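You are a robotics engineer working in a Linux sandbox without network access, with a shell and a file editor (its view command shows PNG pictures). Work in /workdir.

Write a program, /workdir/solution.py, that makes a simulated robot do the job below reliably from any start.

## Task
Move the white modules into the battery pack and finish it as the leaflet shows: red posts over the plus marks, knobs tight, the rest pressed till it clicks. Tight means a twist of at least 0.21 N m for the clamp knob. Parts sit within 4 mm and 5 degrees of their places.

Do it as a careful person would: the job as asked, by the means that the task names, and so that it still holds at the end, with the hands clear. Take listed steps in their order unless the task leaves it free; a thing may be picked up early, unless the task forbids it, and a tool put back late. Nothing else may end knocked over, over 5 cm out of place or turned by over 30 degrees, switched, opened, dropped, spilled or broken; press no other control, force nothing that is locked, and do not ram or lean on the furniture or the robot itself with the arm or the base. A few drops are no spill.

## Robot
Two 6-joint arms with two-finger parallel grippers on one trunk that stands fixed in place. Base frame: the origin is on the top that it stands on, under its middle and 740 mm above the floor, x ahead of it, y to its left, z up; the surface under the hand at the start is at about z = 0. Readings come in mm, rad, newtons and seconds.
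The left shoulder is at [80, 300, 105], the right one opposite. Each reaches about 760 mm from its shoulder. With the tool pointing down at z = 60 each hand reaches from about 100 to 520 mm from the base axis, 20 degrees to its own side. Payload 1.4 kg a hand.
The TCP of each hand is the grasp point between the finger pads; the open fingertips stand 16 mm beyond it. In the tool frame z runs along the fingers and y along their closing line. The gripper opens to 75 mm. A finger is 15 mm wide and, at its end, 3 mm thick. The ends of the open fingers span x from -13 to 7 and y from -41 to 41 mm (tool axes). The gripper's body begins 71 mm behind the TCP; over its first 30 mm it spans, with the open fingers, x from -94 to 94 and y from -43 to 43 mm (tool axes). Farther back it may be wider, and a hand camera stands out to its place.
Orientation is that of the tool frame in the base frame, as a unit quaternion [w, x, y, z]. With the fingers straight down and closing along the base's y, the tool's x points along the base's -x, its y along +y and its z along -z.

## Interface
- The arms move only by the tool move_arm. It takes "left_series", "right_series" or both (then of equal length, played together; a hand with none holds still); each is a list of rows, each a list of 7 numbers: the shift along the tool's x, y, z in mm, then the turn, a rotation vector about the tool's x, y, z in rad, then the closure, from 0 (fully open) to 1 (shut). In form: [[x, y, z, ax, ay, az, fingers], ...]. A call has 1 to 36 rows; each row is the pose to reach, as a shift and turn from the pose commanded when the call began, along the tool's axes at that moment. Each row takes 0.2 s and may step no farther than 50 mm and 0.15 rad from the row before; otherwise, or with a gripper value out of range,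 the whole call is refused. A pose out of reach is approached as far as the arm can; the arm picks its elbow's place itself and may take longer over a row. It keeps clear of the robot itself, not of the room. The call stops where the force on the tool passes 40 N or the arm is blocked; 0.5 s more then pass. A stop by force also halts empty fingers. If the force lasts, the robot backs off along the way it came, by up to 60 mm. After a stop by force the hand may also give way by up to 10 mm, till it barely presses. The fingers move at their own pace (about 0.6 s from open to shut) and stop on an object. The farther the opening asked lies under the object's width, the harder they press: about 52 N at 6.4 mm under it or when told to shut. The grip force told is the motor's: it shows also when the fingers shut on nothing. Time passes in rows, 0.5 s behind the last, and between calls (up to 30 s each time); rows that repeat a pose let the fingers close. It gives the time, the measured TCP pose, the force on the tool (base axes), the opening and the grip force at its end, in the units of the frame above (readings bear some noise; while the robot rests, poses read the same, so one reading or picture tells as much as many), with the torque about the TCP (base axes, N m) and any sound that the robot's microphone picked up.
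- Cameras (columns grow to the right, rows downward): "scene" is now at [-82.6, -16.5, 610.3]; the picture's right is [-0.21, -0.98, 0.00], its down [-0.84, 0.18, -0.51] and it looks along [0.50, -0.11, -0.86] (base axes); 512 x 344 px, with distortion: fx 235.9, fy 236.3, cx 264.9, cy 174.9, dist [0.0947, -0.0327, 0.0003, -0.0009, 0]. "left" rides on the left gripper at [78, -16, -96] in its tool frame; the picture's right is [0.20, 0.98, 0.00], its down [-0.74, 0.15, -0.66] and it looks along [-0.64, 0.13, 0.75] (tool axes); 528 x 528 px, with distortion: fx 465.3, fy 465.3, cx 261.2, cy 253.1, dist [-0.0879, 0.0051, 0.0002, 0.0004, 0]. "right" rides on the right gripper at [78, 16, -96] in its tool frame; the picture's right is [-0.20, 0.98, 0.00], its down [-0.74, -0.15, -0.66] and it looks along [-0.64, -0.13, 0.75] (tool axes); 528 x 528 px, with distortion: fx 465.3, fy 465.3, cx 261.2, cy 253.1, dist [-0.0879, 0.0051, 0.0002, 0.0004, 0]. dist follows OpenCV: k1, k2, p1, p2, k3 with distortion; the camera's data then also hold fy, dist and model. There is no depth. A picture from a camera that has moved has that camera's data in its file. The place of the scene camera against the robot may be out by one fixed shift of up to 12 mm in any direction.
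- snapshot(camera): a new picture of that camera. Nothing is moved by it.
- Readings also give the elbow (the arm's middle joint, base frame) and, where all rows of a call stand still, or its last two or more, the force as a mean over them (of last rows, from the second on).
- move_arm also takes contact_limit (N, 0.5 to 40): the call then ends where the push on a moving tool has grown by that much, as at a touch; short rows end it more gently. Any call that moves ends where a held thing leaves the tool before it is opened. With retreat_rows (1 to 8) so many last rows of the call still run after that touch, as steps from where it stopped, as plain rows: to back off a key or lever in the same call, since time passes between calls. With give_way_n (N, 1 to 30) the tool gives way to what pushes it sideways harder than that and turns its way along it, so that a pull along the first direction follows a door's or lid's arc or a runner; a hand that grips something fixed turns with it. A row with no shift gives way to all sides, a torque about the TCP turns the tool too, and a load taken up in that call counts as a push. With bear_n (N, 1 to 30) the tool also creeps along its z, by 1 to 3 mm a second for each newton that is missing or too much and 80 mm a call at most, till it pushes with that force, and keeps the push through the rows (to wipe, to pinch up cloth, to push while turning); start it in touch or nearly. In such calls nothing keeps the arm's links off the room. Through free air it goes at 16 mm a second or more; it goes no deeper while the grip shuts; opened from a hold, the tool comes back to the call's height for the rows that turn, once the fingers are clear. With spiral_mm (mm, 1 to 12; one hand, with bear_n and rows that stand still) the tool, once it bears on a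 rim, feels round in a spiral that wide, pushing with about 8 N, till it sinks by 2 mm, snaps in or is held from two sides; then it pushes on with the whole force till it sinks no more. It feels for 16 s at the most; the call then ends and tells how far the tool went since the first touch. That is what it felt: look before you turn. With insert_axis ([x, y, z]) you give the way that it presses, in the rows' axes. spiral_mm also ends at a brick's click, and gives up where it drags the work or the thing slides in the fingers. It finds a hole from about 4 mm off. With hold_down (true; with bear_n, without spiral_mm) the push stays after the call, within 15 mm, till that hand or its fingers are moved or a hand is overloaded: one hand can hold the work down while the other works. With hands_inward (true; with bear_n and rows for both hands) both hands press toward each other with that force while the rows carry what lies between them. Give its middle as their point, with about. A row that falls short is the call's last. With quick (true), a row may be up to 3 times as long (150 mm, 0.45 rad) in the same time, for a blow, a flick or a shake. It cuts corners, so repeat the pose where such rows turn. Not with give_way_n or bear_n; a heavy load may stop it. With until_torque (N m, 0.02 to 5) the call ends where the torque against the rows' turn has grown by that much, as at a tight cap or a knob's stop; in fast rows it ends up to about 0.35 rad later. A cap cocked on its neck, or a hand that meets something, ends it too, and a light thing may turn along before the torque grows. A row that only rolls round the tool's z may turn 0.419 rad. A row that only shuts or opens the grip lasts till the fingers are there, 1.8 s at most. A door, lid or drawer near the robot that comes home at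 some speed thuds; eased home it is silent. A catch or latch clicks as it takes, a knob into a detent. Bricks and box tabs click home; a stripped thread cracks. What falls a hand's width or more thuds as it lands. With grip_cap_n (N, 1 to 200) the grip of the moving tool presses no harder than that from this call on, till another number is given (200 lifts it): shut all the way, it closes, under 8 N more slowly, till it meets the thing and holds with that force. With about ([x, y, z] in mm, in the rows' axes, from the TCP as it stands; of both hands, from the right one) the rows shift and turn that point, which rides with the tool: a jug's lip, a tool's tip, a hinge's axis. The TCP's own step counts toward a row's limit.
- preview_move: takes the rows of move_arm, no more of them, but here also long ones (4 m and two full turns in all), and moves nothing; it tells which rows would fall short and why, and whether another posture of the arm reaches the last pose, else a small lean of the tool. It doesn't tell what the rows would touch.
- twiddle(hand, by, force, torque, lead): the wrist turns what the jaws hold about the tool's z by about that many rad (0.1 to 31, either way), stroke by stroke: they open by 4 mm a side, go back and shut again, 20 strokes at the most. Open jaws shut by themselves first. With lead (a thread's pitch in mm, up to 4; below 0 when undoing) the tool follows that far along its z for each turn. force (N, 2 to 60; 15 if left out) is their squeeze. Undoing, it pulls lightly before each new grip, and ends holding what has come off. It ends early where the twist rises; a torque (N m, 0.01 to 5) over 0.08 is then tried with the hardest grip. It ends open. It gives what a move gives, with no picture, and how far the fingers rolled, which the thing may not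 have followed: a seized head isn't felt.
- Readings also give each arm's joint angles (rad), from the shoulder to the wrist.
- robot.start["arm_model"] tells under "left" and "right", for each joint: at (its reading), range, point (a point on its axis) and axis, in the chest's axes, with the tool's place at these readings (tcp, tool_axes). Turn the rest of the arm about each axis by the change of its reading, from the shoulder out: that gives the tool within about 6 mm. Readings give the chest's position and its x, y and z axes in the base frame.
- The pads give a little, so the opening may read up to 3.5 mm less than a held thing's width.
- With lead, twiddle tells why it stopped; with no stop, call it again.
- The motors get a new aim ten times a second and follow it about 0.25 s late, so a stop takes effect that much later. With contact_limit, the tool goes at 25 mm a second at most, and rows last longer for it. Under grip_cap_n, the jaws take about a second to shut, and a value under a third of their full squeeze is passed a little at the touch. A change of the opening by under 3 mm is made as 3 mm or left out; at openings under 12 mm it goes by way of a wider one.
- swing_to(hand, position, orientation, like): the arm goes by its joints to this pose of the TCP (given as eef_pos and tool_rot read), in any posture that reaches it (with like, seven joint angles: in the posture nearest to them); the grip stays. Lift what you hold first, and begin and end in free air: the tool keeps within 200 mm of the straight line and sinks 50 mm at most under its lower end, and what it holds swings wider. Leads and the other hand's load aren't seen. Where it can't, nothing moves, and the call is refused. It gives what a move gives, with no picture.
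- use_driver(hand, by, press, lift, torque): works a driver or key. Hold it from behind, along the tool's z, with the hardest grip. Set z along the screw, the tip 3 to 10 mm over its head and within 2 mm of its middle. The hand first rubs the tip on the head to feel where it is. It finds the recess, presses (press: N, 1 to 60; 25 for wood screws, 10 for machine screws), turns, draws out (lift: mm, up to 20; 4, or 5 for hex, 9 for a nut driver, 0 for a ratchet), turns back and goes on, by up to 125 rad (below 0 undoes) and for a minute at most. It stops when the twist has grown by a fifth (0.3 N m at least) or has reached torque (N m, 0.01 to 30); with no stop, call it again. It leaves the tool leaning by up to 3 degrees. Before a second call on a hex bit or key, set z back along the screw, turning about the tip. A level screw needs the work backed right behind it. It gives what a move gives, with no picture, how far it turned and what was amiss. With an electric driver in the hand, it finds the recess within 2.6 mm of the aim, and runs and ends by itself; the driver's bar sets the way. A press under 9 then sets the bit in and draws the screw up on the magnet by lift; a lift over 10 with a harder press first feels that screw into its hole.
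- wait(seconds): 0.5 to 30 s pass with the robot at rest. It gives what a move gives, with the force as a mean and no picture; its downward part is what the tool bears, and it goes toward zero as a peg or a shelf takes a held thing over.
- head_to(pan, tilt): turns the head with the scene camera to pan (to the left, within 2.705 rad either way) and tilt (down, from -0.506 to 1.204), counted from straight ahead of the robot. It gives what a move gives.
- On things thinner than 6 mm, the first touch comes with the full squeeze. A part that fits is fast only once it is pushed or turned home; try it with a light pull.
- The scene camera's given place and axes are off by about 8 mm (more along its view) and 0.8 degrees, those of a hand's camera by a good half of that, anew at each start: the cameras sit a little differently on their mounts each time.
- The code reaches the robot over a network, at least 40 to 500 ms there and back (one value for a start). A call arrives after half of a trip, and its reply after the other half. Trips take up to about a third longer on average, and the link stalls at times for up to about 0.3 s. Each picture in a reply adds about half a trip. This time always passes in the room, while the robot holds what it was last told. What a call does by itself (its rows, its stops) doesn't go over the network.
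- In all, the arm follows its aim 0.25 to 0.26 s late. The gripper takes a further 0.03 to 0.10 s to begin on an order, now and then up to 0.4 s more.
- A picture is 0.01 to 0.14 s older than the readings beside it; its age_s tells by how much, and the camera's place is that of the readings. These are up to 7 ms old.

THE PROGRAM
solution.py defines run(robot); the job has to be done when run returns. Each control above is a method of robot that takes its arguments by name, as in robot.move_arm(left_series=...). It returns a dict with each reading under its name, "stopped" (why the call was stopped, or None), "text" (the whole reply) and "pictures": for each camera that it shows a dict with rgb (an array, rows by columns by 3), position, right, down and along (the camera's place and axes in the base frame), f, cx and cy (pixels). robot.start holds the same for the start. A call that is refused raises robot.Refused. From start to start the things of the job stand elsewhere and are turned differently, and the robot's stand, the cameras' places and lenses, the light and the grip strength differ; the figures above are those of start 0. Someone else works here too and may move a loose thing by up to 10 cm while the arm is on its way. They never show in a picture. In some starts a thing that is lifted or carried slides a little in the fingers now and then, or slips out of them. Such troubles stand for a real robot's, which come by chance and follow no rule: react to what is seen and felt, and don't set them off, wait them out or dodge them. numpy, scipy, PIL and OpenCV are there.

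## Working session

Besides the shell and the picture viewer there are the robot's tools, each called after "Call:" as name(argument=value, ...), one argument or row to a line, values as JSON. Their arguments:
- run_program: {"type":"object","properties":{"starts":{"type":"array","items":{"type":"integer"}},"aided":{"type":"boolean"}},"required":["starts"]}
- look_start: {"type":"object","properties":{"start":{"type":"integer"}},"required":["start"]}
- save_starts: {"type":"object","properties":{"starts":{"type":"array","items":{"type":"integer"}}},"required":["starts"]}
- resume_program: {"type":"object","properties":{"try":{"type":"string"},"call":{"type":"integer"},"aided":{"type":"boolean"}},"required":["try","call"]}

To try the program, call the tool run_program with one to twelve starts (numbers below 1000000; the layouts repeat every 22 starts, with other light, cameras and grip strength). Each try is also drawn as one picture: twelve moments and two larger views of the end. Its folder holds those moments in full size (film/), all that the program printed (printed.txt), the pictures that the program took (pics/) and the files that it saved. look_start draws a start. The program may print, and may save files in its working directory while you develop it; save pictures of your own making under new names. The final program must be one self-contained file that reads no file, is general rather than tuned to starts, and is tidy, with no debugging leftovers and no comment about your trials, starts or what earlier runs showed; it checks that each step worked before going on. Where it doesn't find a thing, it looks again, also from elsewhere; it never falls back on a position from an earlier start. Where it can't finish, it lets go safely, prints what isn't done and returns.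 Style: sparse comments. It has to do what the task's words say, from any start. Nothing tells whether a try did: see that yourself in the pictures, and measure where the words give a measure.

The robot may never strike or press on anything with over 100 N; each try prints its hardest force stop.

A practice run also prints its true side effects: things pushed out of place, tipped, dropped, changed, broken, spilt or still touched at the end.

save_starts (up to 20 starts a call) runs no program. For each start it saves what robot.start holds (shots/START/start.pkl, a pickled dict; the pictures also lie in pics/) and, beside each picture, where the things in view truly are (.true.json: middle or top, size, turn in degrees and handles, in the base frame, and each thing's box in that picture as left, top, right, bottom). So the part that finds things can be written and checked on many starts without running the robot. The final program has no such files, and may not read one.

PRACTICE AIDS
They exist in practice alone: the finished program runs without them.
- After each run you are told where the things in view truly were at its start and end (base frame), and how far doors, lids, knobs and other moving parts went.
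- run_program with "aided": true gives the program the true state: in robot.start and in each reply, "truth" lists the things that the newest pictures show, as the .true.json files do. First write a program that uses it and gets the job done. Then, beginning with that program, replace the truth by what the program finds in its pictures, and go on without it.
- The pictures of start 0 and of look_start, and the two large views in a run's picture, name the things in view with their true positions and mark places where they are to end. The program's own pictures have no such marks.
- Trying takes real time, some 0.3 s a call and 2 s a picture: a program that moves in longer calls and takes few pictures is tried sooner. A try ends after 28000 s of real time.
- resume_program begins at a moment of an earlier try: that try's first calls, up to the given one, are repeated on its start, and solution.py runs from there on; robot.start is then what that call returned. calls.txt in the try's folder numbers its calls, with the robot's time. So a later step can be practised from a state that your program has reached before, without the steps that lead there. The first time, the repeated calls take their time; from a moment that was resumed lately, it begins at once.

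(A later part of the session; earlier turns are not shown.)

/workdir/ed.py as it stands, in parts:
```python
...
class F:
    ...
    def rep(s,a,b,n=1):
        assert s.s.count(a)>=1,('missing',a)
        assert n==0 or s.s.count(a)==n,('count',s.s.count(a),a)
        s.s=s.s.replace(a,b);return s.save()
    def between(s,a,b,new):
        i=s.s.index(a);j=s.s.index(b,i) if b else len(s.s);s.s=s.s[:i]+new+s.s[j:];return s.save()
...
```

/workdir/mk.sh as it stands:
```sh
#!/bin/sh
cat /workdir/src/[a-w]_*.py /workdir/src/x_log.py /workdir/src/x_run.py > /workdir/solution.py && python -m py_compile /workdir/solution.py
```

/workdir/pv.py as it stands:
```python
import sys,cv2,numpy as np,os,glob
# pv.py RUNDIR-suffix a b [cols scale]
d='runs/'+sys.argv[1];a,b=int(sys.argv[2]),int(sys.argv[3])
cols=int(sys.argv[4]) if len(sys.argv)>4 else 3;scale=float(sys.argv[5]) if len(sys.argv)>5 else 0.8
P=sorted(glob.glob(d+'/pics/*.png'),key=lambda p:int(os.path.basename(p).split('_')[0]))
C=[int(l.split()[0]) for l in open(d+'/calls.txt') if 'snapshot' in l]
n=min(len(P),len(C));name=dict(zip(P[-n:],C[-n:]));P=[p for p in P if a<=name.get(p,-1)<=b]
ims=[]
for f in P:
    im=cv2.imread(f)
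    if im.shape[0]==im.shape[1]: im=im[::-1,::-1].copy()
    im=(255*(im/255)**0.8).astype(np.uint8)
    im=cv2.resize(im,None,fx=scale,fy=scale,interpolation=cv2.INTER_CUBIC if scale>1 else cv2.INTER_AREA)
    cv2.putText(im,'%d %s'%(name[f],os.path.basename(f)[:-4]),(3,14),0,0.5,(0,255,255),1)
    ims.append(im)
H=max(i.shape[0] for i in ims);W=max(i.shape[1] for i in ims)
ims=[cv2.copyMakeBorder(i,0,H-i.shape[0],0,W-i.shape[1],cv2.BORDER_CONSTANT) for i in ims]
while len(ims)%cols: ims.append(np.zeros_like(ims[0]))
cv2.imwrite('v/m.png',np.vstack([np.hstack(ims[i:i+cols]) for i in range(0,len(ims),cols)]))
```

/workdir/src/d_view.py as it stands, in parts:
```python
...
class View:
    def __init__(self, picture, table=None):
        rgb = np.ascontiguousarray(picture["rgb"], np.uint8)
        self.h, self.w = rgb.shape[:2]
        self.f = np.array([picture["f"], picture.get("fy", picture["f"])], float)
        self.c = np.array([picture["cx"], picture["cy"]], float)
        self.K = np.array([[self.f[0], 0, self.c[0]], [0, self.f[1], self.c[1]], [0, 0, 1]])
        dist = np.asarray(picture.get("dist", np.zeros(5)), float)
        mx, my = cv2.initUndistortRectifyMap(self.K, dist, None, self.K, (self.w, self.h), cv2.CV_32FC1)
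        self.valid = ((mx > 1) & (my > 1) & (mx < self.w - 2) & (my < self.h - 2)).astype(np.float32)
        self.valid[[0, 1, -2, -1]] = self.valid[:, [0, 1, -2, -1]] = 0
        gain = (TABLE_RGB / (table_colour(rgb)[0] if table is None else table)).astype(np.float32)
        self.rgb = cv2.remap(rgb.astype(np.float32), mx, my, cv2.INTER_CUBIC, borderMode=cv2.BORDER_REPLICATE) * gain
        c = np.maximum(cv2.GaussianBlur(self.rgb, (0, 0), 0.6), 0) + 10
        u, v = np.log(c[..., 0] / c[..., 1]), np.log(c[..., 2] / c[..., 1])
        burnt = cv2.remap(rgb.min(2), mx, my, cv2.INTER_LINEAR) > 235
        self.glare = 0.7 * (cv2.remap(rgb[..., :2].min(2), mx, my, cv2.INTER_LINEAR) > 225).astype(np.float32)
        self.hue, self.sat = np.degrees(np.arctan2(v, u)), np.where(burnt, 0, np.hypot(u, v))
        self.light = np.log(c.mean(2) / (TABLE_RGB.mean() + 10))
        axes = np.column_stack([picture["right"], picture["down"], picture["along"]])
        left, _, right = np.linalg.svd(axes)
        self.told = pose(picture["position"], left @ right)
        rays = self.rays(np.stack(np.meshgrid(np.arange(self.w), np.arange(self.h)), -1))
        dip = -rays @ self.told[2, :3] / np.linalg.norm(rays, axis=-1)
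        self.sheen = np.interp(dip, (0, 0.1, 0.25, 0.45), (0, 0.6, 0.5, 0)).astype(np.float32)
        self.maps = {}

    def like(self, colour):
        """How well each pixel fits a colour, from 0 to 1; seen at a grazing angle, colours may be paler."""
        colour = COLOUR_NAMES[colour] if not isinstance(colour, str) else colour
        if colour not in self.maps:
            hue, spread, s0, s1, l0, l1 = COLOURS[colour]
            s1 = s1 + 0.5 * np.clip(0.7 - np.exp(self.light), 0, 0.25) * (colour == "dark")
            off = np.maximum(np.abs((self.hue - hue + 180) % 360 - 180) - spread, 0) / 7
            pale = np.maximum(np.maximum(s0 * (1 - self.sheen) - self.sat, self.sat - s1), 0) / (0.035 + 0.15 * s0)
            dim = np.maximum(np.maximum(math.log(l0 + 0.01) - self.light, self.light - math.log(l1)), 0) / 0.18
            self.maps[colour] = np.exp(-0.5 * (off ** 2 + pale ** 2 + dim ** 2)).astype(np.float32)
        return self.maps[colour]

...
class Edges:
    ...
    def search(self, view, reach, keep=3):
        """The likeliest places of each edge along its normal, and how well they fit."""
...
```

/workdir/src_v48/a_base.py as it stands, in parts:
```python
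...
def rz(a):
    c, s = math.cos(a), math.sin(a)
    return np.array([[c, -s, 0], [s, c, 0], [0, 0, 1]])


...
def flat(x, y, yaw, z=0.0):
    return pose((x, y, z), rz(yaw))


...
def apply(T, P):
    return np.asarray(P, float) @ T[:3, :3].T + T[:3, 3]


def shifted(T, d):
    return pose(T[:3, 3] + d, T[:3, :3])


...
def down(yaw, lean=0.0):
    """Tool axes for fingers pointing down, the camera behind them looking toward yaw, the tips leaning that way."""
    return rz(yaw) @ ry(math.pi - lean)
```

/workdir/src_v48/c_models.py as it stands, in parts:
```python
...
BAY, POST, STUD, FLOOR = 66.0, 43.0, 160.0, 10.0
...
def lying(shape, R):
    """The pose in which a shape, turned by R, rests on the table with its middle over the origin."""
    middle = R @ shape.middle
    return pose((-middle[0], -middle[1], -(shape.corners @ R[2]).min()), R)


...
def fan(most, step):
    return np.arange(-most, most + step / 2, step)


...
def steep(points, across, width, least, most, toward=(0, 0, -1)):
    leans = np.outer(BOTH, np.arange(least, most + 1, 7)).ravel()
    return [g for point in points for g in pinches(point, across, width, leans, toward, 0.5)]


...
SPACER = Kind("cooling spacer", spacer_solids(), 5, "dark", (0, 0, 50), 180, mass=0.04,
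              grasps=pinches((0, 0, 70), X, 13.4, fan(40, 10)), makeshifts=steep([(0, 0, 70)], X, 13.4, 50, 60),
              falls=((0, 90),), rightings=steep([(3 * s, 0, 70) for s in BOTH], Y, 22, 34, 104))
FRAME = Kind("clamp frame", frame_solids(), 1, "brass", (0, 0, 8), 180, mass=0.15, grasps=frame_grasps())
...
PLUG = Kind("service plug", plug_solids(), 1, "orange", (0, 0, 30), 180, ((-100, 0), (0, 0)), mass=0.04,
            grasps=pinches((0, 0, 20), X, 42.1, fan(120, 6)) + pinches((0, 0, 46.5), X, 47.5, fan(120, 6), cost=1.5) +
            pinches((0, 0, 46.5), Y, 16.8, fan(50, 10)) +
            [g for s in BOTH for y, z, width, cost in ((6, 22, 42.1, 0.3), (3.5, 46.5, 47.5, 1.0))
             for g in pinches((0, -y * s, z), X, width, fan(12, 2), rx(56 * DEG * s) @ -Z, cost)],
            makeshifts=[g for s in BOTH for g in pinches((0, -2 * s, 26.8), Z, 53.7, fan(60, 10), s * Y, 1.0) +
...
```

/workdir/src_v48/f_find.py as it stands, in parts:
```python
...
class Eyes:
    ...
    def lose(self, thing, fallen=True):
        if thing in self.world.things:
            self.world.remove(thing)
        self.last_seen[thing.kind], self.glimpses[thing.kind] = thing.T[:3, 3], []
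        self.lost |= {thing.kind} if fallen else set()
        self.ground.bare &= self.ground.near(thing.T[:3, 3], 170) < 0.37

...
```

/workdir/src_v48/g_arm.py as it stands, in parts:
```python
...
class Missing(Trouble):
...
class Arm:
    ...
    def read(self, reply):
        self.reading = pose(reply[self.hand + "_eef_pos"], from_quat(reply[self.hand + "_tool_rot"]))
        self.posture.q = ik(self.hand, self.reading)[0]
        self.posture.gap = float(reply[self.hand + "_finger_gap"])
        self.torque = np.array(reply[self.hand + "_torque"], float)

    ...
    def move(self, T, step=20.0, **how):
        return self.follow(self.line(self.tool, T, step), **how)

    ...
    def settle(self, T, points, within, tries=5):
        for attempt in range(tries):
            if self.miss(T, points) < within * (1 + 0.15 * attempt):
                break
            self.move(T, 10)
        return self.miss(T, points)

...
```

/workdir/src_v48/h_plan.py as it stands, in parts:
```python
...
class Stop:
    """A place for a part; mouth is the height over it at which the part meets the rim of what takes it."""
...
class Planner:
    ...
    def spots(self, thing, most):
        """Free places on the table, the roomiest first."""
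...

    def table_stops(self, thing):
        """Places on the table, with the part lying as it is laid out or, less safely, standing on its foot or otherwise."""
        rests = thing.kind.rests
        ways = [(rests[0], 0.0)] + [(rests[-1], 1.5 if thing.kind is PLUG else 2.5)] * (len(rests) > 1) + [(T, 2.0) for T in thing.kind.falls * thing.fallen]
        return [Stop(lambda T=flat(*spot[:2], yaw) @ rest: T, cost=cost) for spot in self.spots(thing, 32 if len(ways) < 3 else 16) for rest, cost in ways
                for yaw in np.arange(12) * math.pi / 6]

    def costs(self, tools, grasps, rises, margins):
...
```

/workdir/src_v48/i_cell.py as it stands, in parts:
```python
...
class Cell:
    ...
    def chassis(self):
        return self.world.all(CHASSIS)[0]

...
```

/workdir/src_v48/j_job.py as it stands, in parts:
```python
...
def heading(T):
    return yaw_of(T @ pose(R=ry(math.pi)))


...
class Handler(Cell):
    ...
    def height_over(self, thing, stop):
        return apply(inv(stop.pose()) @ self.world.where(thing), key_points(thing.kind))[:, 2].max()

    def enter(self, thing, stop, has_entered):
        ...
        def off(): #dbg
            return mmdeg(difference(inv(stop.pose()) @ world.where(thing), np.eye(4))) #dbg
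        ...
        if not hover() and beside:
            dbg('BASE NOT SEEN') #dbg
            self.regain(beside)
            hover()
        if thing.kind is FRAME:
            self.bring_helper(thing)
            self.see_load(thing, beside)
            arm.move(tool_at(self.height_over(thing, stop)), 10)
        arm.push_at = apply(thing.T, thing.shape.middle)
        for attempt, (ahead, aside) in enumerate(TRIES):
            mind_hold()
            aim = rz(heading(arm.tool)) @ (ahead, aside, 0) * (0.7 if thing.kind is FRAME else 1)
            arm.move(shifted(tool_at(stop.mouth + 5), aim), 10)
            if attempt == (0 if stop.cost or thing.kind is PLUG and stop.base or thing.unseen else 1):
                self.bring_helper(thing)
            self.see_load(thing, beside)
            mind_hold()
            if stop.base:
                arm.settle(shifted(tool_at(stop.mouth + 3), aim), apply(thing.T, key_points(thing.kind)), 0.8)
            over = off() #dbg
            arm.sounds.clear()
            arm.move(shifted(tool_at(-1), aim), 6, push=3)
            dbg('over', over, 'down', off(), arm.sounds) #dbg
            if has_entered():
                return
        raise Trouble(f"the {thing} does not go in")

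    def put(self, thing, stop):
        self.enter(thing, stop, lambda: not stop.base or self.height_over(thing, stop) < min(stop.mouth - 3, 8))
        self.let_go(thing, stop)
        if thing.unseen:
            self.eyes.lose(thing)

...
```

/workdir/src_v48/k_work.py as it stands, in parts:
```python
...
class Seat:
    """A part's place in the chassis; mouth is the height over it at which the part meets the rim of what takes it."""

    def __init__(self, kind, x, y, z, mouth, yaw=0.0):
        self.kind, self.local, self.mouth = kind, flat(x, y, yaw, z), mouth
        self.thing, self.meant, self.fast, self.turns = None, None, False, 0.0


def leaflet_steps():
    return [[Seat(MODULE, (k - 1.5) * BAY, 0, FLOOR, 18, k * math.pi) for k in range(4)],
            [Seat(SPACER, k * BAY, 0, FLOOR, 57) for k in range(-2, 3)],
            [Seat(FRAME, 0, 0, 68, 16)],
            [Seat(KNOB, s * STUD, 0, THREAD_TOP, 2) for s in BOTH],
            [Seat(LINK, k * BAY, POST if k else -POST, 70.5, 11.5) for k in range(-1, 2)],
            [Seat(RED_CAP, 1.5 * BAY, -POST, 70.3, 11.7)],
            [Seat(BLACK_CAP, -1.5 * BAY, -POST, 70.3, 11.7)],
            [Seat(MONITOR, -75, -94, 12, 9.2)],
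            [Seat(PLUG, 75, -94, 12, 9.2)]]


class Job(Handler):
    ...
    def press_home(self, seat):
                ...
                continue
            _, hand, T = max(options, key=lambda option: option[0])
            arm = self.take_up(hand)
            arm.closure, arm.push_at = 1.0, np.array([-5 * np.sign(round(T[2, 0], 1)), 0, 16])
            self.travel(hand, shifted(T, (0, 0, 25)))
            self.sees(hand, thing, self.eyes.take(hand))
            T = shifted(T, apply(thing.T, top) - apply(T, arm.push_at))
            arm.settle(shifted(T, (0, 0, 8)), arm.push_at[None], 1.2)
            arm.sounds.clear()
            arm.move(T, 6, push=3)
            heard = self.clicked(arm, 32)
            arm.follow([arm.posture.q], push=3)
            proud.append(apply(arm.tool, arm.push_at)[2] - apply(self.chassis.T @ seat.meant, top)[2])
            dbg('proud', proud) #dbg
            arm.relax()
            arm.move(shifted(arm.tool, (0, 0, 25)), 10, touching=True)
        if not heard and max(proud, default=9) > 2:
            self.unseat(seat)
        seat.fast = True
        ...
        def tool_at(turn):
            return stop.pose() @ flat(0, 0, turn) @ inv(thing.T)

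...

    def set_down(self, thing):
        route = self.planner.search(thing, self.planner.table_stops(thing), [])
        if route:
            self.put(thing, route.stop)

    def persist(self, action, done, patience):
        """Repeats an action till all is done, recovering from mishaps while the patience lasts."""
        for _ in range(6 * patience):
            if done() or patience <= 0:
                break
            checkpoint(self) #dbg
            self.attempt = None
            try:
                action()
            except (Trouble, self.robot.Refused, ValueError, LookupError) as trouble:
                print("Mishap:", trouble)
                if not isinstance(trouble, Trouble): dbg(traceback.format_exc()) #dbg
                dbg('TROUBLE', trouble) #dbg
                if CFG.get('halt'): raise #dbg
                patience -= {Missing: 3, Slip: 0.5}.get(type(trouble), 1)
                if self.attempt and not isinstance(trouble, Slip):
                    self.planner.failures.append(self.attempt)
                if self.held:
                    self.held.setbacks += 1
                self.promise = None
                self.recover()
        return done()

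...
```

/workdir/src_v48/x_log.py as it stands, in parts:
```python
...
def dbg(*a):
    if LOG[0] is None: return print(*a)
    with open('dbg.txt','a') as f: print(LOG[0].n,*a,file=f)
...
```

```bash
cd /workdir && python - <<'E'
from ed import F
d=F('d')
d.rep('''        self.sheen = np.interp(dip, (0, 0.1, 0.25, 0.45), (0, 0.6, 0.5, 0)).astype(np.float32)
''','''        self.sheen = np.interp(dip, (0, 0.1, 0.25, 0.45), (0, 0.6, 0.5, 0)) * np.clip(1 + 3 * self.light, 0, 1)
''')
d.rep('''seen at a grazing angle, colours may be paler''','''sheen pales bright colours at a grazing angle''')
j=F('j')
j.rep('''            aim = rz(heading(arm.tool)) @ (ahead, aside, 0) * (0.7 if thing.kind is FRAME else 1)
            arm.move(shifted(tool_at(stop.mouth + 5), aim), 10)
''','''            aim = rz(heading(arm.tool) + math.pi / 2 * deep) @ (ahead, aside, 0) * (0.7 if thing.kind is FRAME else 1)
            arm.move(shifted(tool_at(stop.mouth + 5), aim + wide), 10)
''')
j.rep('''arm.settle(shifted(tool_at(stop.mouth + 3), aim), apply''','''arm.settle(shifted(tool_at(stop.mouth + 3), aim + wide), apply''')
j.rep('''            arm.sounds.clear()
            arm.move(shifted(tool_at(-1), aim), 6, push=3)
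''','''            if deep:
                arm.move(shifted(tool_at(stop.mouth - 12), aim + wide), 6, touching=True)
                dbg('mouth', off()) #dbg
                if self.height_over(thing, stop) > stop.mouth - 6:
                    continue
                if wide.any():
                    arm.move(shifted(tool_at(stop.mouth - 18), aim), 6, touching=True)
            arm.sounds.clear()
            arm.move(shifted(tool_at(-1), aim), 6, push=3)
''')
j.rep('''        arm.push_at = apply(thing.T, thing.shape.middle)
''','''        arm.push_at = apply(thing.T, thing.shape.middle)
        deep, wide = stop.mouth > 30, self.chassis.T[:3, 0] * (stop.seat.wide if stop.seat else 0)
''')
k=F('k')
k.rep('''    """A part's place in the chassis; mouth is the height over it at which the part meets the rim of what takes it."""

    def __init__(self, kind, x, y, z, mouth, yaw=0.0):
        self.kind, self.local, self.mouth = kind, flat(x, y, yaw, z), mouth
''','''    """A part's place in the chassis; where its mouth is open to one side, the part passes it that wide along x."""

    def __init__(self, kind, x, y, z, mouth, yaw=0.0, wide=0.0):
        self.kind, self.local, self.mouth, self.wide = kind, flat(x, y, yaw, z), mouth, wide
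''')
k.rep('''[Seat(SPACER, k * BAY, 0, FLOOR, 57) for''','''[Seat(SPACER, k * BAY, 0, FLOOR, 57, wide=2.5 * int(k / 2)) for''')
k.between('''    def set_down(self, thing):''','''    def persist(''','''    def set_down(self, thing):
        """Sets the held thing on the table as it ought to rest or, failing that, as it hangs, to be looked for anew."""
        tilts = [lying(thing.shape, down(0, lean) @ thing.T[:3, :3]) for lean in fan(0.75, 0.25)]
        for ways in (None, [(T, 0.1 * apply(T, thing.shape.middle)[2]) for T in tilts]):
            route = self.planner.search(thing, self.planner.table_stops(thing, ways), [])
            if route:
                self.put(thing, route.stop)
                if ways:
                    self.eyes.lose(thing)
                return

''')
h=F('h')
h.rep('''    def table_stops(self, thing):
        """Places on the table, with the part lying as it is laid out or, less safely, standing on its foot or otherwise."""
        rests = thing.kind.rests
        ways = [(rests[0], 0.0)] + [(rests[-1], 1.5 if thing.kind is PLUG else 2.5)] * (len(rests) > 1) + [(T, 2.0) for T in thing.kind.falls * thing.fallen]
        return [Stop(lambda T=flat(*spot[:2], yaw) @ rest: T, cost=cost) for spot in self.spots(thing, 32 if len(ways) < 3 else 16) for rest, cost in ways
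                for yaw in np.arange(12) * math.pi / 6]
''','''    def table_stops(self, thing, ways=None):
        """Places on the table for these rests and costs; else for the part as it is laid out or, less safely, otherwise."""
        laid_out, *standing = thing.kind.rests
        ways = ways or [(laid_out, 0.0)] + [(T, 1.5 if thing.kind is PLUG else 2.5) for T in standing] + \\
            [(T, 2.0) for T in thing.kind.falls * thing.fallen]
        return [Stop(lambda T=flat(*spot[:2], yaw) @ rest: T, cost=cost) for spot in self.spots(thing, 32 if len(ways) < 3 else 16)
                for rest, cost in ways for yaw in np.arange(12) * math.pi / 6]
''')
E
cat ed.py; sed -n '/def set_down/,/def persist/p' src/k_work.py; ./mk.sh
```

```text
import glob
class F:
    def __init__(s,key): s.p=glob.glob('/workdir/src/%s*.py'%key)[0];s.s=open(s.p).read()
    def rep(s,a,b,n=1):
        assert s.s.count(a)>=1,('missing',a)
        assert n==0 or s.s.count(a)==n,('count',s.s.count(a),a)
        s.s=s.s.replace(a,b);return s.save()
    def between(s,a,b,new):
        i=s.s.index(a);j=s.s.index(b,i) if b else len(s.s);s.s=s.s[:i]+new+s.s[j:];return s.save()
    def save(s): open(s.p,'w').write(s.s);return s
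    def set_down(self, thing):
        """Sets the held thing on the table as it ought to rest or, failing that, as it hangs, to be looked for anew."""
        tilts = [lying(thing.shape, down(0, lean) @ thing.T[:3, :3]) for lean in fan(0.75, 0.25)]
        for ways in (None, [(T, 0.1 * apply(T, thing.shape.middle)[2]) for T in tilts]):
            route = self.planner.search(thing, self.planner.table_stops(thing, ways), [])
            if route:
                self.put(thing, route.stop)
                if ways:
                    self.eyes.lose(thing)
                return

    def persist(self, action, done, patience):
```

```bash
cd /workdir && python - <<'E'
from ed import F
k=F('k')
k.rep('''                raise Missing(f"no way was found for the {thing}")''','''                raise (Missing if self.held else Trouble)(f"no way was found for the {thing}")''')
E
./mk.sh; echo '{"from":["048_start123",240],"parts":9}' > cfg.json
```

```text
(no output)
```

Call:
resume_program(
  try="048_start123",
  call=240,
)

```text
start 123: the program ran to its end; ended at 1515 s after 379 calls; force stops 0; side effects: none; picture: runs/050_start123/film.png
truly, at the start (base frame, mm): pack chassis middle [321.0, 150.0, 42.0], turned -90.0 degrees; pack module middle [143.0, 411.0, 36.0], turned 12.0 degrees; pack module middle [272.0, 696.0, 36.0], turned -77.0 degrees; pack module middle [361.0, 396.0, 36.0], turned -87.0 degrees; pack module middle [503.0, 450.0, 36.0], turned -82.0 degrees; cooling spacer middle [429.0, -102.0, 47.0], turned -119.0 degrees; cooling spacer middle [408.0, -141.0, 47.0], turned -119.0 degrees; cooling spacer middle [387.0, -179.0, 47.0], turned -119.0 degrees; cooling spacer middle [365.0, -218.0, 47.0], turned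 -119.0 degrees; cooling spacer middle [344.0, -257.0, 47.0], turned -119.0 degrees; clamp frame middle [479.0, 145.0, 18.0], turned -88.0 degrees; clamp knob middle [583.0, -140.0, 15.0], turned -64.0 degrees; clamp knob middle [255.0, -93.0, 15.0], turned -79.0 degrees; busbar link middle [333.0, -390.0, 9.0], turned -122.0 degrees; busbar link middle [112.0, -72.0, 9.0], turned -9.0 degrees; busbar link middle [120.0, 153.0, 9.0], turned -19.0 degrees
truly, at the end (base frame, mm): pack chassis middle [321.0, 150.0, 42.0], turned -90.0 degrees; pack module middle [345.0, 51.0, 46.0], turned 90.0 degrees; pack module middle [344.0, 117.0, 46.0], turned -90.0 degrees; pack module middle [345.0, 248.0, 46.0], turned -90.0 degrees; pack module middle [345.0, 183.0, 46.0], turned 90.0 degrees; cooling spacer middle [352.0, 282.0, 57.0], turned 87.0 degrees; cooling spacer middle [346.0, 83.0, 51.0], turned -90.0 degrees; cooling spacer middle [345.0, 149.0, 51.0], turned -90.0 degrees; cooling spacer middle [345.0, 215.0, 51.0], turned 90.0 degrees; cooling spacer middle [346.0, 19.0, 51.0], turned -89.0 degrees; clamp frame middle [479.0, 145.0, 18.0], turned -88.0 degrees; clamp knob middle [583.0, -140.0, 15.0], turned -64.0 degrees; clamp knob middle [255.0, -93.0, 15.0], turned -79.0 degrees; busbar link middle [333.0, -390.0, 9.0], turned -122.0 degrees; busbar link middle [112.0, -72.0, 9.0], turned -9.0 degrees; busbar link middle [120.0, 153.0, 9.0], turned -19.0 degrees
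Mishap: no way was found for the cooling spacer
Mishap: the cooling spacer is not where it was
Mishap: the cooling spacer does not go in
Mishap: the cooling spacer has shifted in the fingers
Mishap: the cooling spacer does not sit in its place
Mishap: the cooling spacer does not sit in its place
619 calls 839s {'move_arm': 562, 'snapshot': 83}
```

```bash
cd /workdir && cut -c1-170 runs/050_start123/dbg.txt
```

```text
240 ---
241 put cooling spacer None lean 14 [ 49.1 521.8  50.8]
243 load 0.51 [-4.2 -1.8 3.5 | -2.5 -5.7 -2.8]
246 over [-0.7 6.9 -0.8 | 0.2 0.1 0.4] down [0.3 2.6 0.2 | -0.2 0.3 0.3] []
249 TROUBLE no way was found for the cooling spacer
249 ---
251 perched cooling spacer 0.27 [ 71.  538.7  46.2] [0.2 0.2 1. ] []
251 search ['cooling spacer'] [ 50. 520.   0.]
253 perched cooling spacer 0.21 [ 61.4 524.   49.8] [-0.2  0.2  1. ] []
253 search ['cooling spacer'] [ 90. 560.   0.]
256 search ['cooling spacer'] [130. 430.   0.]
256 costs [1.9, 1.9, 1.8, 0.5]
257 pick cooling spacer left lean 10 gap 33 [ 91.9 539.4   0. ] 
259 perched cooling spacer 0.46 [ 84.5 525.6  48.3] [ 0.1 -0.   1. ] []
259 sees False False [0.0 0.0 0.0 | 0.0 0.0 0.0]
259 TROUBLE the cooling spacer is not where it was
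259 ---
261 perched cooling spacer 0.25 [ 68.4 576.8   9.3] [-1. -0. -0.] []
261 search ['cooling spacer'] [ 80. 530.   0.]
263 perched cooling spacer 0.10 [ 77.2 517.5  57.2] [-0. -0.  1.] []
263 search ['cooling spacer'] [ 70. 580.   0.]
267 perched cooling spacer 0.13 [ 49.7 251.  110.8] [0.  1.  0.1] []
267 search ['cooling spacer'] [140. 430.   0.]
273 perched cooling spacer 0.14 [ 48.  261.6 104.1] [-0.1 -1.  -0.1] []
273 search ['cooling spacer'] [ 50. 250.   0.]
277 perched cooling spacer 0.19 [ 86.4 518.8  52. ] [-0.  0.  1.] []
277 search ['cooling spacer'] [  0. 530.   0.]
279 perched cooling spacer 0.25 [ 84.1 519.2  48.2] [-0.  -0.1  1. ] []
279 search ['cooling spacer'] [180. 560.   0.]
281 perched cooling spacer 0.49 [ 81.3 519.2  43.8] [-0.  -0.1  1. ] []
281 search ['cooling spacer'] [120. 650.   0.]
282 search ['cooling spacer'] [ 50. 440.   0.]
285 perched cooling spacer 0.39 [ 87.2 519.4  51.7] [-0.1  0.1  1. ] []
285 search ['cooling spacer'] [  0. 640.   0.]
285 costs [1.9, 1.9, 1.8]
285 pick cooling spacer left lean 40 gap 33 [ 408.4 -137.5    5.8] 
288 perched cooling spacer 0.34 [ 85.  520.6  54.5] [-0.1 -0.   1. ] []
290 perched cooling spacer 0.38 [ 85.6 519.2  50.3] [-0. -0.  1.] []
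294 at grasp [1.2 0.2 -0.4 | -0.0 0.1 0.1] gap 12.6 13.4
296 ---
296 put cooling spacer [66.  0. 10.] lean 40 [344.6  87.7  10. ]
302 mouth [0.0 0.2 45.0 | 0.1 -0.1 -0.0]
303 over [0.1 0.6 59.3 | -0.2 -0.2 0.0] down [0.7 -0.2 -1.2 | 0.1 -0.2 0.1] []
304 press 8 [337.6  88.8  85.9] []
304 depth -1.3
308 perched cooling spacer 0.39 [248.  180.   50.8] [-0.7 -0.  -0.7] []
308 ---
308 costs [3.7, 2.3]
308 pick cooling spacer left lean 40 gap 33 [ 387.6 -175.9    5.7] 
310 perched cooling spacer 0.38 [263.  187.4  51.8] [-0.6 -0.1 -0.8] []
312 perched cooling spacer 0.38 [241.7 177.9  49.7] [-0.8 -0.1 -0.6] []
316 at grasp [-0.8 0.5 -1.3 | 0.1 -0.2 -0.3] gap 12.6 13.4
318 ---
318 put cooling spacer [ 0.  0. 10.] lean 40 [345.1 153.7   9.9]
324 mouth [-0.4 -0.8 46.3 | -0.1 0.0 -0.1]
325 over [-0.2 0.7 60.0 | 0.2 -0.1 0.1] down [-0.4 0.5 -1.1 | 0.1 -0.1 0.1] []
326 press 8 [338.6 153.9  88. ] []
326 depth -1.2
330 perched cooling spacer 0.39 [256.6 244.3  42.3] [-0.6  0.1 -0.8] []
330 ---
330 costs [3.9]
331 pick cooling spacer right lean 10 gap 33 [ 366.7 -214.4    5.9] 
333 perched cooling spacer 0.38 [265.5 254.9  52.8] [-0.6 -0.2 -0.8] []
335 perched cooling spacer 0.43 [263.6 239.1  58.9] [0.4 0.4 0.8] []
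339 at grasp [0.1 0.0 0.0 | -0.0 0.0 0.0] gap 12.6 13.4
341 ---
341 put cooling spacer None lean 10 [ 150. -160.    0.]
346 over [-0.7 0.1 4.4 | 0.1 0.4 -0.3] down [-0.3 2.4 -0.3 | 0.5 0.0 0.0] []
349 ---
349 costs [0.8]
350 pick cooling spacer left lean 20 gap 33 [ 150.3 -162.4    0. ] 
353 perched cooling spacer 0.40 [245.7 243.4  55.4] [-0.8  0.1 -0.6] []
355 perched cooling spacer 0.13 [  55.8 -233.3   41.6] [-0.7  0.8 -0. ] []
358 at grasp [-0.2 0.9 -0.8 | 0.1 -0.1 -0.1] gap 12.6 13.4
360 ---
360 put cooling spacer [-66.   0.  10.] lean 20 [344.5 219.6   9.8]
367 mouth [-0.5 -0.1 45.2 | -0.1 -0.0 0.2]
368 over [-0.2 -0.3 59.1 | -0.1 -0.0 0.1] down [0.0 -1.1 -1.1 | -0.4 0.3 -0.3] []
369 press 8 [341.6 220.1  88.4] []
369 depth -1.3
373 perched cooling spacer 0.13 [  62.  -226.8   49. ] [-0.7  0.6 -0.2] []
373 ---
375 perched cooling spacer 0.14 [  61.1 -228.2   48.2] [-0.7  0.7 -0.2] []
375 search ['cooling spacer'] [ 80. 520.   0.]
377 perched cooling spacer 0.14 [  60.1 -231.8   46.3] [-0.6  0.8 -0.1] []
377 search ['cooling spacer'] [260. 240.   0.]
379 perched cooling spacer 0.13 [  60.7 -233.2   48.7] [-0.6  0.8 -0.1] []
379 search ['cooling spacer'] [240. 170.   0.]
383 perched cooling spacer 0.27 [ 69.5 574.   14.7] [-1.  -0.1 -0.1] []
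383 search ['cooling spacer'] [ 50. 260.   0.]
387 perched cooling spacer 0.23 [ 78.7 518.8  49.2] [-0.  -0.1  1. ] [cooling spacer]
387 search ['cooling spacer'] [ 70. 580.   0.]
387 costs [1.2]
387 pick cooling spacer left lean 6 gap 33 [ 75.4 519.   17.8] 
391 sees True 0.43 [8.4 0.9 -0.6 | 1.2 -9.6 1.0]
395 at grasp [0.7 -0.4 -0.9 | -0.1 -0.1 0.2] gap 12.6 13.4
397 load 0.38 [1.4 0.9 0.0 | -0.7 1.1 -2.1]
397 ---
397 put cooling spacer [-132.    0.   10.] lean 11 [343.9 285.6   9.7]
399 load 0.25 [-9.9 -1.1 9.8 | 0.9 -7.0 -0.0]
401 load 0.37 [-0.1 -0.1 0.2 | 0.2 -0.2 -0.0]
407 mouth [0.7 6.2 66.4 | 3.4 -0.8 -0.1]
410 load 0.24 [0.0 1.0 0.1 | -0.5 -0.0 -0.4]
411 helper 0.20 [0.0 0.1 -0.0 | -0.0 0.0 -0.0]
417 mouth [-2.6 -1.5 42.9 | -0.2 -0.1 0.2]
419 over [-3.8 -2.2 56.6 | -0.9 0.4 -0.0] down [1.8 -2.4 9.3 | 0.1 -0.3 0.4] []
421 load 0.20 [0.0 0.0 0.0 | 0.0 0.0 0.0]
422 helper 0.20 [0.0 0.0 -0.0 | -0.0 0.0 0.0]
426 mouth [-3.9 -1.2 43.9 | -0.2 0.3 -0.0]
428 over [-2.4 -0.4 60.1 | -0.1 -0.1 -0.1] down [-0.4 -6.2 24.0 | 1.0 -0.0 -0.4] []
430 load 0.25 [-13.7 2.7 -6.1 | -1.8 -7.9 -1.5]
431 helper 0.20 [0.0 0.0 -0.0 | -0.0 0.0 -0.0]
437 mouth [-5.3 -1.7 42.6 | -0.3 0.1 0.1]
439 over [-4.6 2.9 59.6 | 2.1 -0.1 -0.0] down [-2.0 -9.5 10.2 | -1.4 0.1 1.3] []
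441 load 0.27 [-8.6 -5.8 0.9 | 3.1 -2.9 0.2]
442 helper 0.20 [0.0 0.0 -0.0 | -0.0 0.0 -0.0]
448 mouth [-0.4 2.1 43.2 | 1.4 -0.1 -0.0]
450 over [0.2 7.7 59.3 | 5.0 -0.4 -0.2] down [1.5 -2.3 26.6 | 1.7 -0.2 0.8] []
452 load 0.25 [-1.3 1.2 -0.4 | -0.7 -0.8 -0.2]
453 helper 0.20 [0.0 0.0 -0.0 | 0.0 0.0 0.0]
459 mouth [-2.4 3.0 43.0 | 2.1 -0.1 -0.0]
461 over [-2.0 10.0 60.2 | 5.9 -0.4 -0.0] down [0.9 -1.7 8.6 | 0.3 0.0 0.9] []
463 load 0.26 [-0.8 0.9 -0.3 | -0.6 -0.6 -0.2]
464 helper 0.20 [0.0 0.0 -0.0 | -0.0 0.0 0.0]
470 mouth [-2.4 1.5 43.4 | 2.7 -0.2 0.1]
472 over [-1.7 6.8 58.4 | 6.0 -0.4 -0.1] down [0.6 -1.3 36.3 | 2.7 -0.1 -0.4] []
474 load 0.27 [-0.1 0.8 -0.1 | -0.5 -0.1 -0.0]
475 helper 0.20 [-0.0 0.0 -0.0 | -0.0 0.0 0.0]
481 mouth [-2.5 7.1 44.0 | 3.2 -0.2 0.0]
483 over [-1.5 11.8 59.1 | 6.4 -0.4 0.0] down [0.4 1.1 8.7 | 0.5 0.0 0.7] []
485 load 0.29 [-0.4 0.2 0.2 | -0.2 -0.0 -0.0]
486 helper 0.20 [-0.0 0.0 -0.0 | 0.0 0.0 0.0]
492 mouth [-6.5 4.2 44.4 | 3.1 -0.1 -0.1]
494 over [-6.2 11.1 59.6 | 6.5 -0.3 -0.1] down [-5.0 1.1 37.0 | 3.0 0.2 -0.2] []
496 load 0.21 [3.4 -0.4 -3.5 | 0.7 -1.6 -2.1]
497 helper 0.20 [-0.0 0.0 -0.0 | -0.0 -0.0 0.0]
503 mouth [-1.5 2.7 44.0 | 3.6 0.4 -0.2]
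505 over [-1.2 10.3 60.2 | 7.3 0.2 -0.1] down [-0.5 0.4 38.6 | 3.0 1.0 0.1] []
505 TROUBLE the cooling spacer does not go in
507 ---
508 put cooling spacer None lean 10 [320. 390.   0.]
510 load 0.25 [-1.2 0.5 -0.6 | -0.3 -0.9 0.3]
512 load 0.26 [0.3 0.3 0.4 | -0.2 0.4 0.0]
513 over [1.2 0.9 17.4 | -0.7 0.5 -0.3] down [0.4 0.3 16.4 | -0.6 0.9 -0.3] []
516 ---
516 costs [3.2]
516 pick cooling spacer left lean 10 gap 33 [319.6 389.7   0. ] 
518 sees True 0.39 [-0.0 -0.1 -0.0 | -0.1 0.1 -0.0]
524 at grasp [0.7 0.4 0.5 | -0.1 0.1 0.1] gap 12.6 13.4
526 load 0.41 [1.0 2.5 -5.8 | -2.2 0.9 -1.9]
526 ---
526 put cooling spacer [-132.    0.   10.] lean 11 [343.7 285.7   9.6]
528 load 0.37 [-1.8 -2.2 -2.1 | 1.8 -1.9 0.7]
528 TROUBLE the cooling spacer has shifted in the fingers
529 ---
529 put cooling spacer None lean 9 [250. 400.   0.]
531 load 0.38 [-3.9 2.2 -1.2 | -2.0 -1.0 -0.3]
534 over [-0.6 -1.1 10.8 | -0.3 0.1 0.1] down [0.0 -2.1 9.7 | -0.7 0.4 -0.1] []
537 ---
537 costs [4.2]
537 pick cooling spacer left lean 40 gap 33 [251.1 401.9   0. ] 
539 sees True 0.58 [-7.4 -2.0 1.1 | 2.6 5.2 -0.4]
541 sees True 0.32 [0.6 -0.4 0.2 | -0.0 -0.3 -0.4]
544 at grasp [1.0 0.1 0.2 | -0.1 0.1 0.1] gap 12.6 13.4
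546 ---
546 put cooling spacer [-132.    0.   10.] lean 41 [343.7 285.3   9.6]
556 mouth [3.1 -0.3 45.0 | 0.0 0.0 0.3]
558 over [2.3 -1.8 62.1 | -0.5 0.0 0.1] down [0.4 1.3 1.3 | 0.4 0.0 0.1] []
559 press 8 [339.8 287.3  87.7] []
559 depth 1.9
563 sees True 0.30 [-3.2 -3.2 3.1 | -2.4 0.0 -0.2]
563 sits [3.2 -3.2 3.1 | -0.0 -2.4 -0.2]
563 NOT SEEN SEATED
565 sees True 0.25 [0.7 -2.4 -0.6 | -1.8 1.9 -1.2]
565 sits [5.6 -2.6 2.5 | -1.9 -4.2 -1.3]
565 NOT SEEN SEATED
567 sees True 0.31 [0.5 -0.6 1.5 | -0.8 1.0 -1.4]
567 sits [6.2 -2.2 4.0 | -3.0 -4.9 -2.7]
567 TROUBLE the cooling spacer does not sit in its place
567 ---
567 costs [10.1]
567 pick cooling spacer left lean 9 gap 27 [341.5 279.3  13.5] 
569 sees True 0.34 [-1.4 -0.8 1.4 | -0.3 -0.4 1.7]
574 at grasp [0.6 -0.9 0.7 | 0.1 0.1 -0.1] gap 12.7 13.4
576 ---
576 put cooling spacer [-132.    0.   10.] lean 11 [343.7 285.5   9.5]
580 load 0.37 [-0.4 -0.1 0.2 | 0.1 -0.3 0.1]
583 mouth [1.8 0.0 44.1 | 0.1 0.1 0.0]
585 over [2.2 0.5 59.6 | 0.2 -0.1 -0.1] down [-0.5 1.7 4.7 | 0.3 -0.2 -0.1] []
586 press 8 [339.5 285.4  94.2] []
586 depth 5.1
590 sees False False [0.0 0.0 0.0 | 0.0 0.0 0.0]
590 NOT SEEN SEATED
592 sees False False [0.0 0.0 0.0 | 0.0 0.0 0.0]
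592 NOT SEEN SEATED
594 sees True 0.26 [0.4 -4.2 0.4 | -1.2 5.7 -4.0]
594 sits [4.2 0.3 0.4 | -5.7 -1.2 -4.0]
594 TROUBLE the cooling spacer does not sit in its place
594 ---
594 costs [12.3]
594 pick cooling spacer left lean 34 gap 33 [344.1 281.3   9.9] 
601 at grasp [-0.0 -0.1 -1.1 | 0.1 -0.1 0.0] gap 12.6 13.4
603 ---
603 put cooling spacer [-132.    0.   10.] lean 39 [343.7 285.5   9.5]
612 mouth [2.7 0.6 44.6 | 0.1 -0.0 -0.1]
614 over [2.2 -0.3 60.3 | -0.0 0.1 -0.1] down [0.9 2.5 4.6 | 0.2 -0.0 0.1] []
615 press 8 [336.1 287.   92. ] []
615 depth 4.5
619 sees True 0.30 [0.1 -0.0 0.1 | 0.0 0.1 -0.0]
619 ---
```

```bash
cd /workdir && python pv.py 050_start123 243 285 5 0.56
```

```text
(no output)
```

View /workdir/v/m.png

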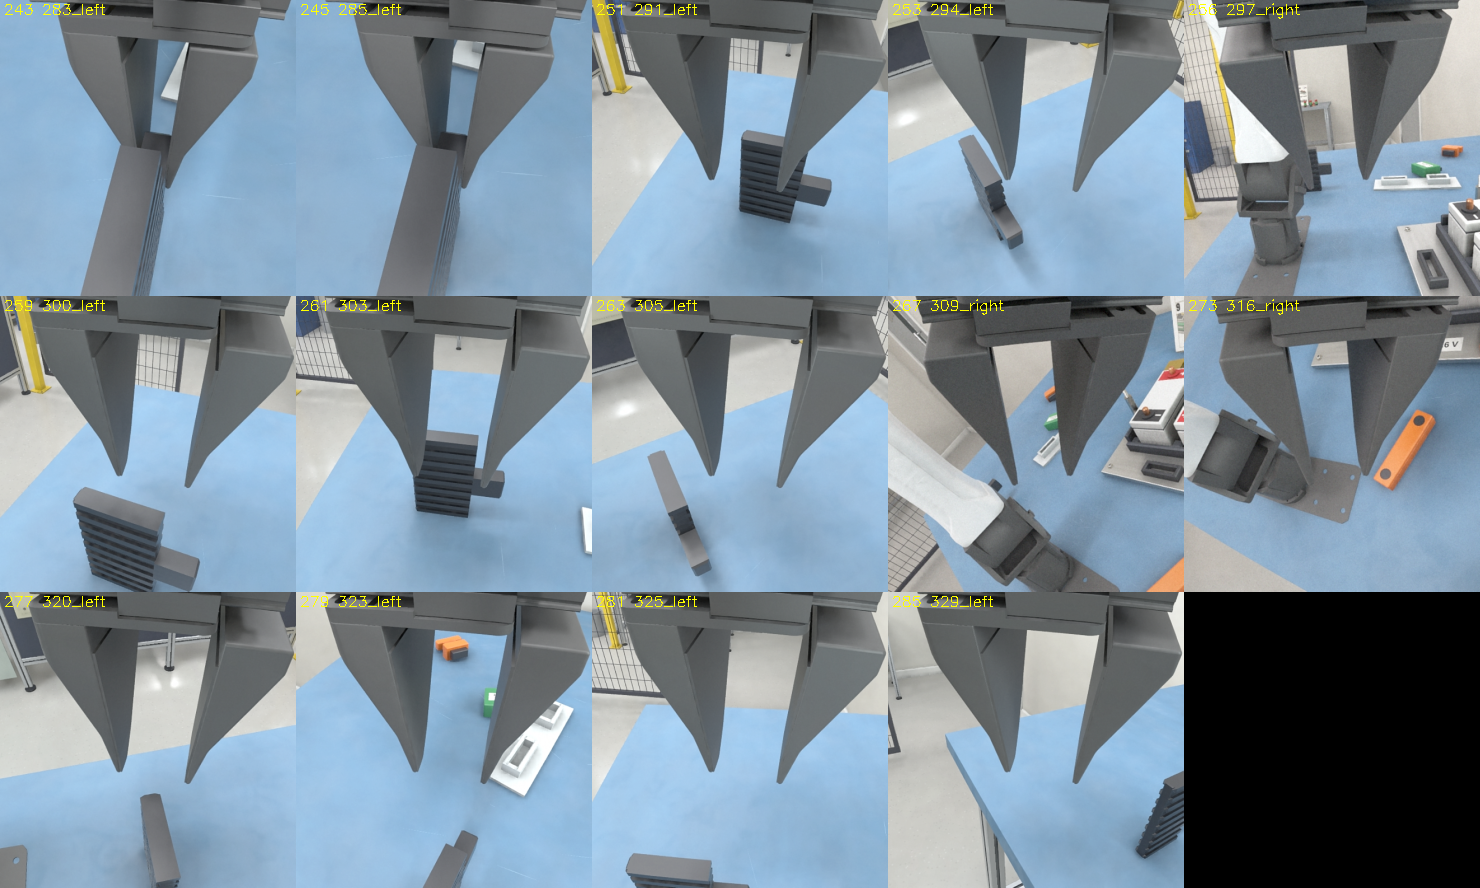

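```bash
cd /workdir && python - <<'E'
from ed import F
F('c').rep('''              falls=((0, 90),), rightings=steep([(3 * s, 0, 70)''','''              falls=((0, 90), (90, 0)), rightings=steep([(3 * s, 0, 70)''')
E
./mk.sh; cat > t102.py <<'E'
import glob,re,sys,collections
C=collections.defaultdict(list)
for d in sorted(glob.glob('runs/0*')):
    if d.split('/')[1][:3] not in ('036','039','045','047','048'): continue
    L=open(d+'/dbg.txt').read().split('\n');cur=None;down=False;m=[]
    for l in L:
        if ' put ' in l: cur=re.search(r'put (\D+?) (None|\[)',l);down=False;m=[]
        elif l.endswith('---'):
            if cur and cur[2]=='[' and down: C[cur[1]].append(m[0] if m else 'ok')
            cur=None
        elif ' over ' in l: down=True;m=[]
        elif ' sees ' in l and down: m.append(l.split()[3])
for k,v in C.items(): print(k,len(v),v.count('ok'),sorted(x for x in v if x!='ok'))
E
python t102.py
```

```text
module 120 120 []
cooling spacer 148 129 ['0.26', '0.26', '0.27', '0.29', '0.30', '0.30', '0.32', '0.33', '0.34', '0.34', '0.37', '0.38', '0.39', '0.39', '0.39', '0.39', '0.40', '0.52', '0.58']
clamp frame 32 31 ['False']
clamp knob 56 56 []
busbar link 90 90 []
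red cap 27 27 []
black cap 27 27 []
cell monitor 26 25 ['0.57']
service plug 5 2 ['0.62', '0.63', '0.65']
```

Call:
resume_program(
  try="048_start123",
  call=240,
)

```text
start 123: the program ran to its end; ended at 880 s after 151 calls; force stops 0; side effects: none; picture: runs/051_start123/film.png
truly, at the start (base frame, mm): pack chassis middle [321.0, 150.0, 42.0], turned -90.0 degrees; pack module middle [143.0, 411.0, 36.0], turned 12.0 degrees; pack module middle [272.0, 696.0, 36.0], turned -77.0 degrees; pack module middle [361.0, 396.0, 36.0], turned -87.0 degrees; pack module middle [503.0, 450.0, 36.0], turned -82.0 degrees; cooling spacer middle [429.0, -102.0, 47.0], turned -119.0 degrees; cooling spacer middle [408.0, -141.0, 47.0], turned -119.0 degrees; cooling spacer middle [387.0, -179.0, 47.0], turned -119.0 degrees; cooling spacer middle [365.0, -218.0, 47.0], turned -119.0 degrees; cooling spacer middle [344.0, -257.0, 47.0], turned -119.0 degrees; clamp frame middle [479.0, 145.0, 18.0], turned -88.0 degrees; clamp knob middle [583.0, -140.0, 15.0], turned -64.0 degrees; clamp knob middle [255.0, -93.0, 15.0], turned -79.0 degrees; busbar link middle [333.0, -390.0, 9.0], turned -122.0 degrees; busbar link middle [112.0, -72.0, 9.0], turned -9.0 degrees; busbar link middle [120.0, 153.0, 9.0], turned -19.0 degrees
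truly, at the end (base frame, mm): pack chassis middle [321.0, 150.0, 42.0], turned -90.0 degrees; pack module middle [345.0, 51.0, 46.0], turned 90.0 degrees; pack module middle [344.0, 117.0, 46.0], turned -90.0 degrees; pack module middle [345.0, 249.0, 46.0], turned -90.0 degrees; pack module middle [345.0, 183.0, 46.0], turned 90.0 degrees; cooling spacer middle [345.0, 150.0, 51.0], turned -90.0 degrees; cooling spacer middle [346.0, 83.0, 51.0], turned -90.0 degrees; cooling spacer middle [344.0, 215.0, 51.0], turned -91.0 degrees; cooling spacer middle [345.0, 281.0, 51.0], turned 90.0 degrees; cooling spacer middle [346.0, 19.0, 51.0], turned -89.0 degrees; clamp frame middle [479.0, 145.0, 18.0], turned -88.0 degrees; clamp knob middle [583.0, -140.0, 15.0], turned -64.0 degrees; clamp knob middle [255.0, -93.0, 15.0], turned -79.0 degrees; busbar link middle [333.0, -390.0, 9.0], turned -122.0 degrees; busbar link middle [112.0, -72.0, 9.0], turned -9.0 degrees; busbar link middle [120.0, 153.0, 9.0], turned -19.0 degrees
Mishap: no way was found for the cooling spacer
391 calls 252s {'move_arm': 195, 'snapshot': 33}
```

```bash
cd /workdir && cut -c1-150 runs/051_start123/dbg.txt | grep -v -E "press|depth|costs|---"
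```

```text
241 put cooling spacer None lean 14 [ 49.1 521.8  50.8]
243 load 0.48 [-5.1 -1.8 4.4 | -2.2 -5.8 -2.7]
246 over [-0.8 6.4 -0.4 | 0.2 0.1 0.2] down [0.3 1.1 0.7 | -0.7 0.4 0.3] []
249 TROUBLE no way was found for the cooling spacer
251 search ['cooling spacer'] [ 50. 520.   0.]
251 pick cooling spacer left lean 40 gap 33 [ 50.9 522.9  45.4] MAKESHIFT [ 0.  0. 70.] 0
259 at grasp [0.2 0.7 -0.3 | -0.0 -0.0 0.1] gap 12.5 13.4
261 load 0.51 [2.3 1.4 -1.8 | -1.5 0.6 0.1]
261 put cooling spacer None lean 51 [ 90. 520.   0.]
267 over [1.0 1.8 4.5 | 0.2 0.2 0.0] down [3.0 -1.0 -0.5 | -0.0 -0.5 0.2] []
270 pick cooling spacer left lean 10 gap 33 [ 86.9 519.4   0. ] 
277 at grasp [-0.2 0.6 -0.2 | -0.1 -0.2 -0.2] gap 12.6 13.4
279 put cooling spacer [ 0.  0. 10.] lean 10 [344.4 153.4   9.9]
285 mouth [0.2 0.4 44.5 | -0.0 -0.2 0.1]
286 over [-0.1 0.5 60.0 | 0.1 0.1 -0.2] down [1.1 1.2 -1.7 | 0.4 -0.3 0.1] []
291 pick cooling spacer left lean 40 gap 33 [ 408.5 -137.6    5.8] 
301 at grasp [-0.8 -0.3 -0.4 | -0.0 -0.2 -0.1] gap 12.6 13.4
303 put cooling spacer [66.  0. 10.] lean 40 [345.3  87.3  10. ]
313 mouth [-2.9 -7.6 56.6 | -1.6 0.9 0.2]
318 mouth [2.2 -0.6 45.7 | -0.2 -0.3 0.1]
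319 over [0.6 -0.0 59.6 | -0.0 -0.1 -0.1] down [0.4 0.5 -0.8 | 0.1 -0.2 0.1] []
324 pick cooling spacer left lean 40 gap 33 [ 387.7 -176.     5.7] 
334 at grasp [-0.2 0.9 -1.0 | -0.0 0.1 -0.0] gap 12.6 13.4
336 put cooling spacer [-66.   0.  10.] lean 40 [344.7 219.3   9.8]
342 mouth [1.4 -0.1 46.0 | -0.3 -0.2 0.3]
343 over [0.3 0.4 59.3 | 0.2 0.1 0.1] down [0.5 1.2 -1.2 | 0.2 -0.2 0.0] []
349 pick cooling spacer right lean 10 gap 33 [ 366.8 -214.4    5.8] 
356 at grasp [0.7 -0.4 1.4 | 0.0 0.1 -0.3] gap 12.6 13.4
358 put cooling spacer None lean 10 [  80. -140.    0.]
363 over [0.1 0.6 4.9 | -0.1 -0.0 0.3] down [-1.2 1.3 -0.6 | 0.2 0.3 -0.0] []
367 pick cooling spacer left lean 20 gap 33 [  79.5 -141.7    0. ] 
375 at grasp [0.3 -0.2 -0.6 | 0.1 -0.0 0.1] gap 12.6 13.4
377 put cooling spacer [-132.    0.   10.] lean 20 [344.5 285.5   9.7]
384 mouth [-1.9 0.5 45.2 | 0.0 0.0 -0.1]
386 over [-2.5 0.1 60.5 | -0.1 -0.3 -0.3] down [-1.0 -0.9 -1.1 | -0.4 0.1 0.2] []
```

```bash
cd /workdir && echo '{}' > cfg.json && ./mk.sh
```

```text
(no output)
```

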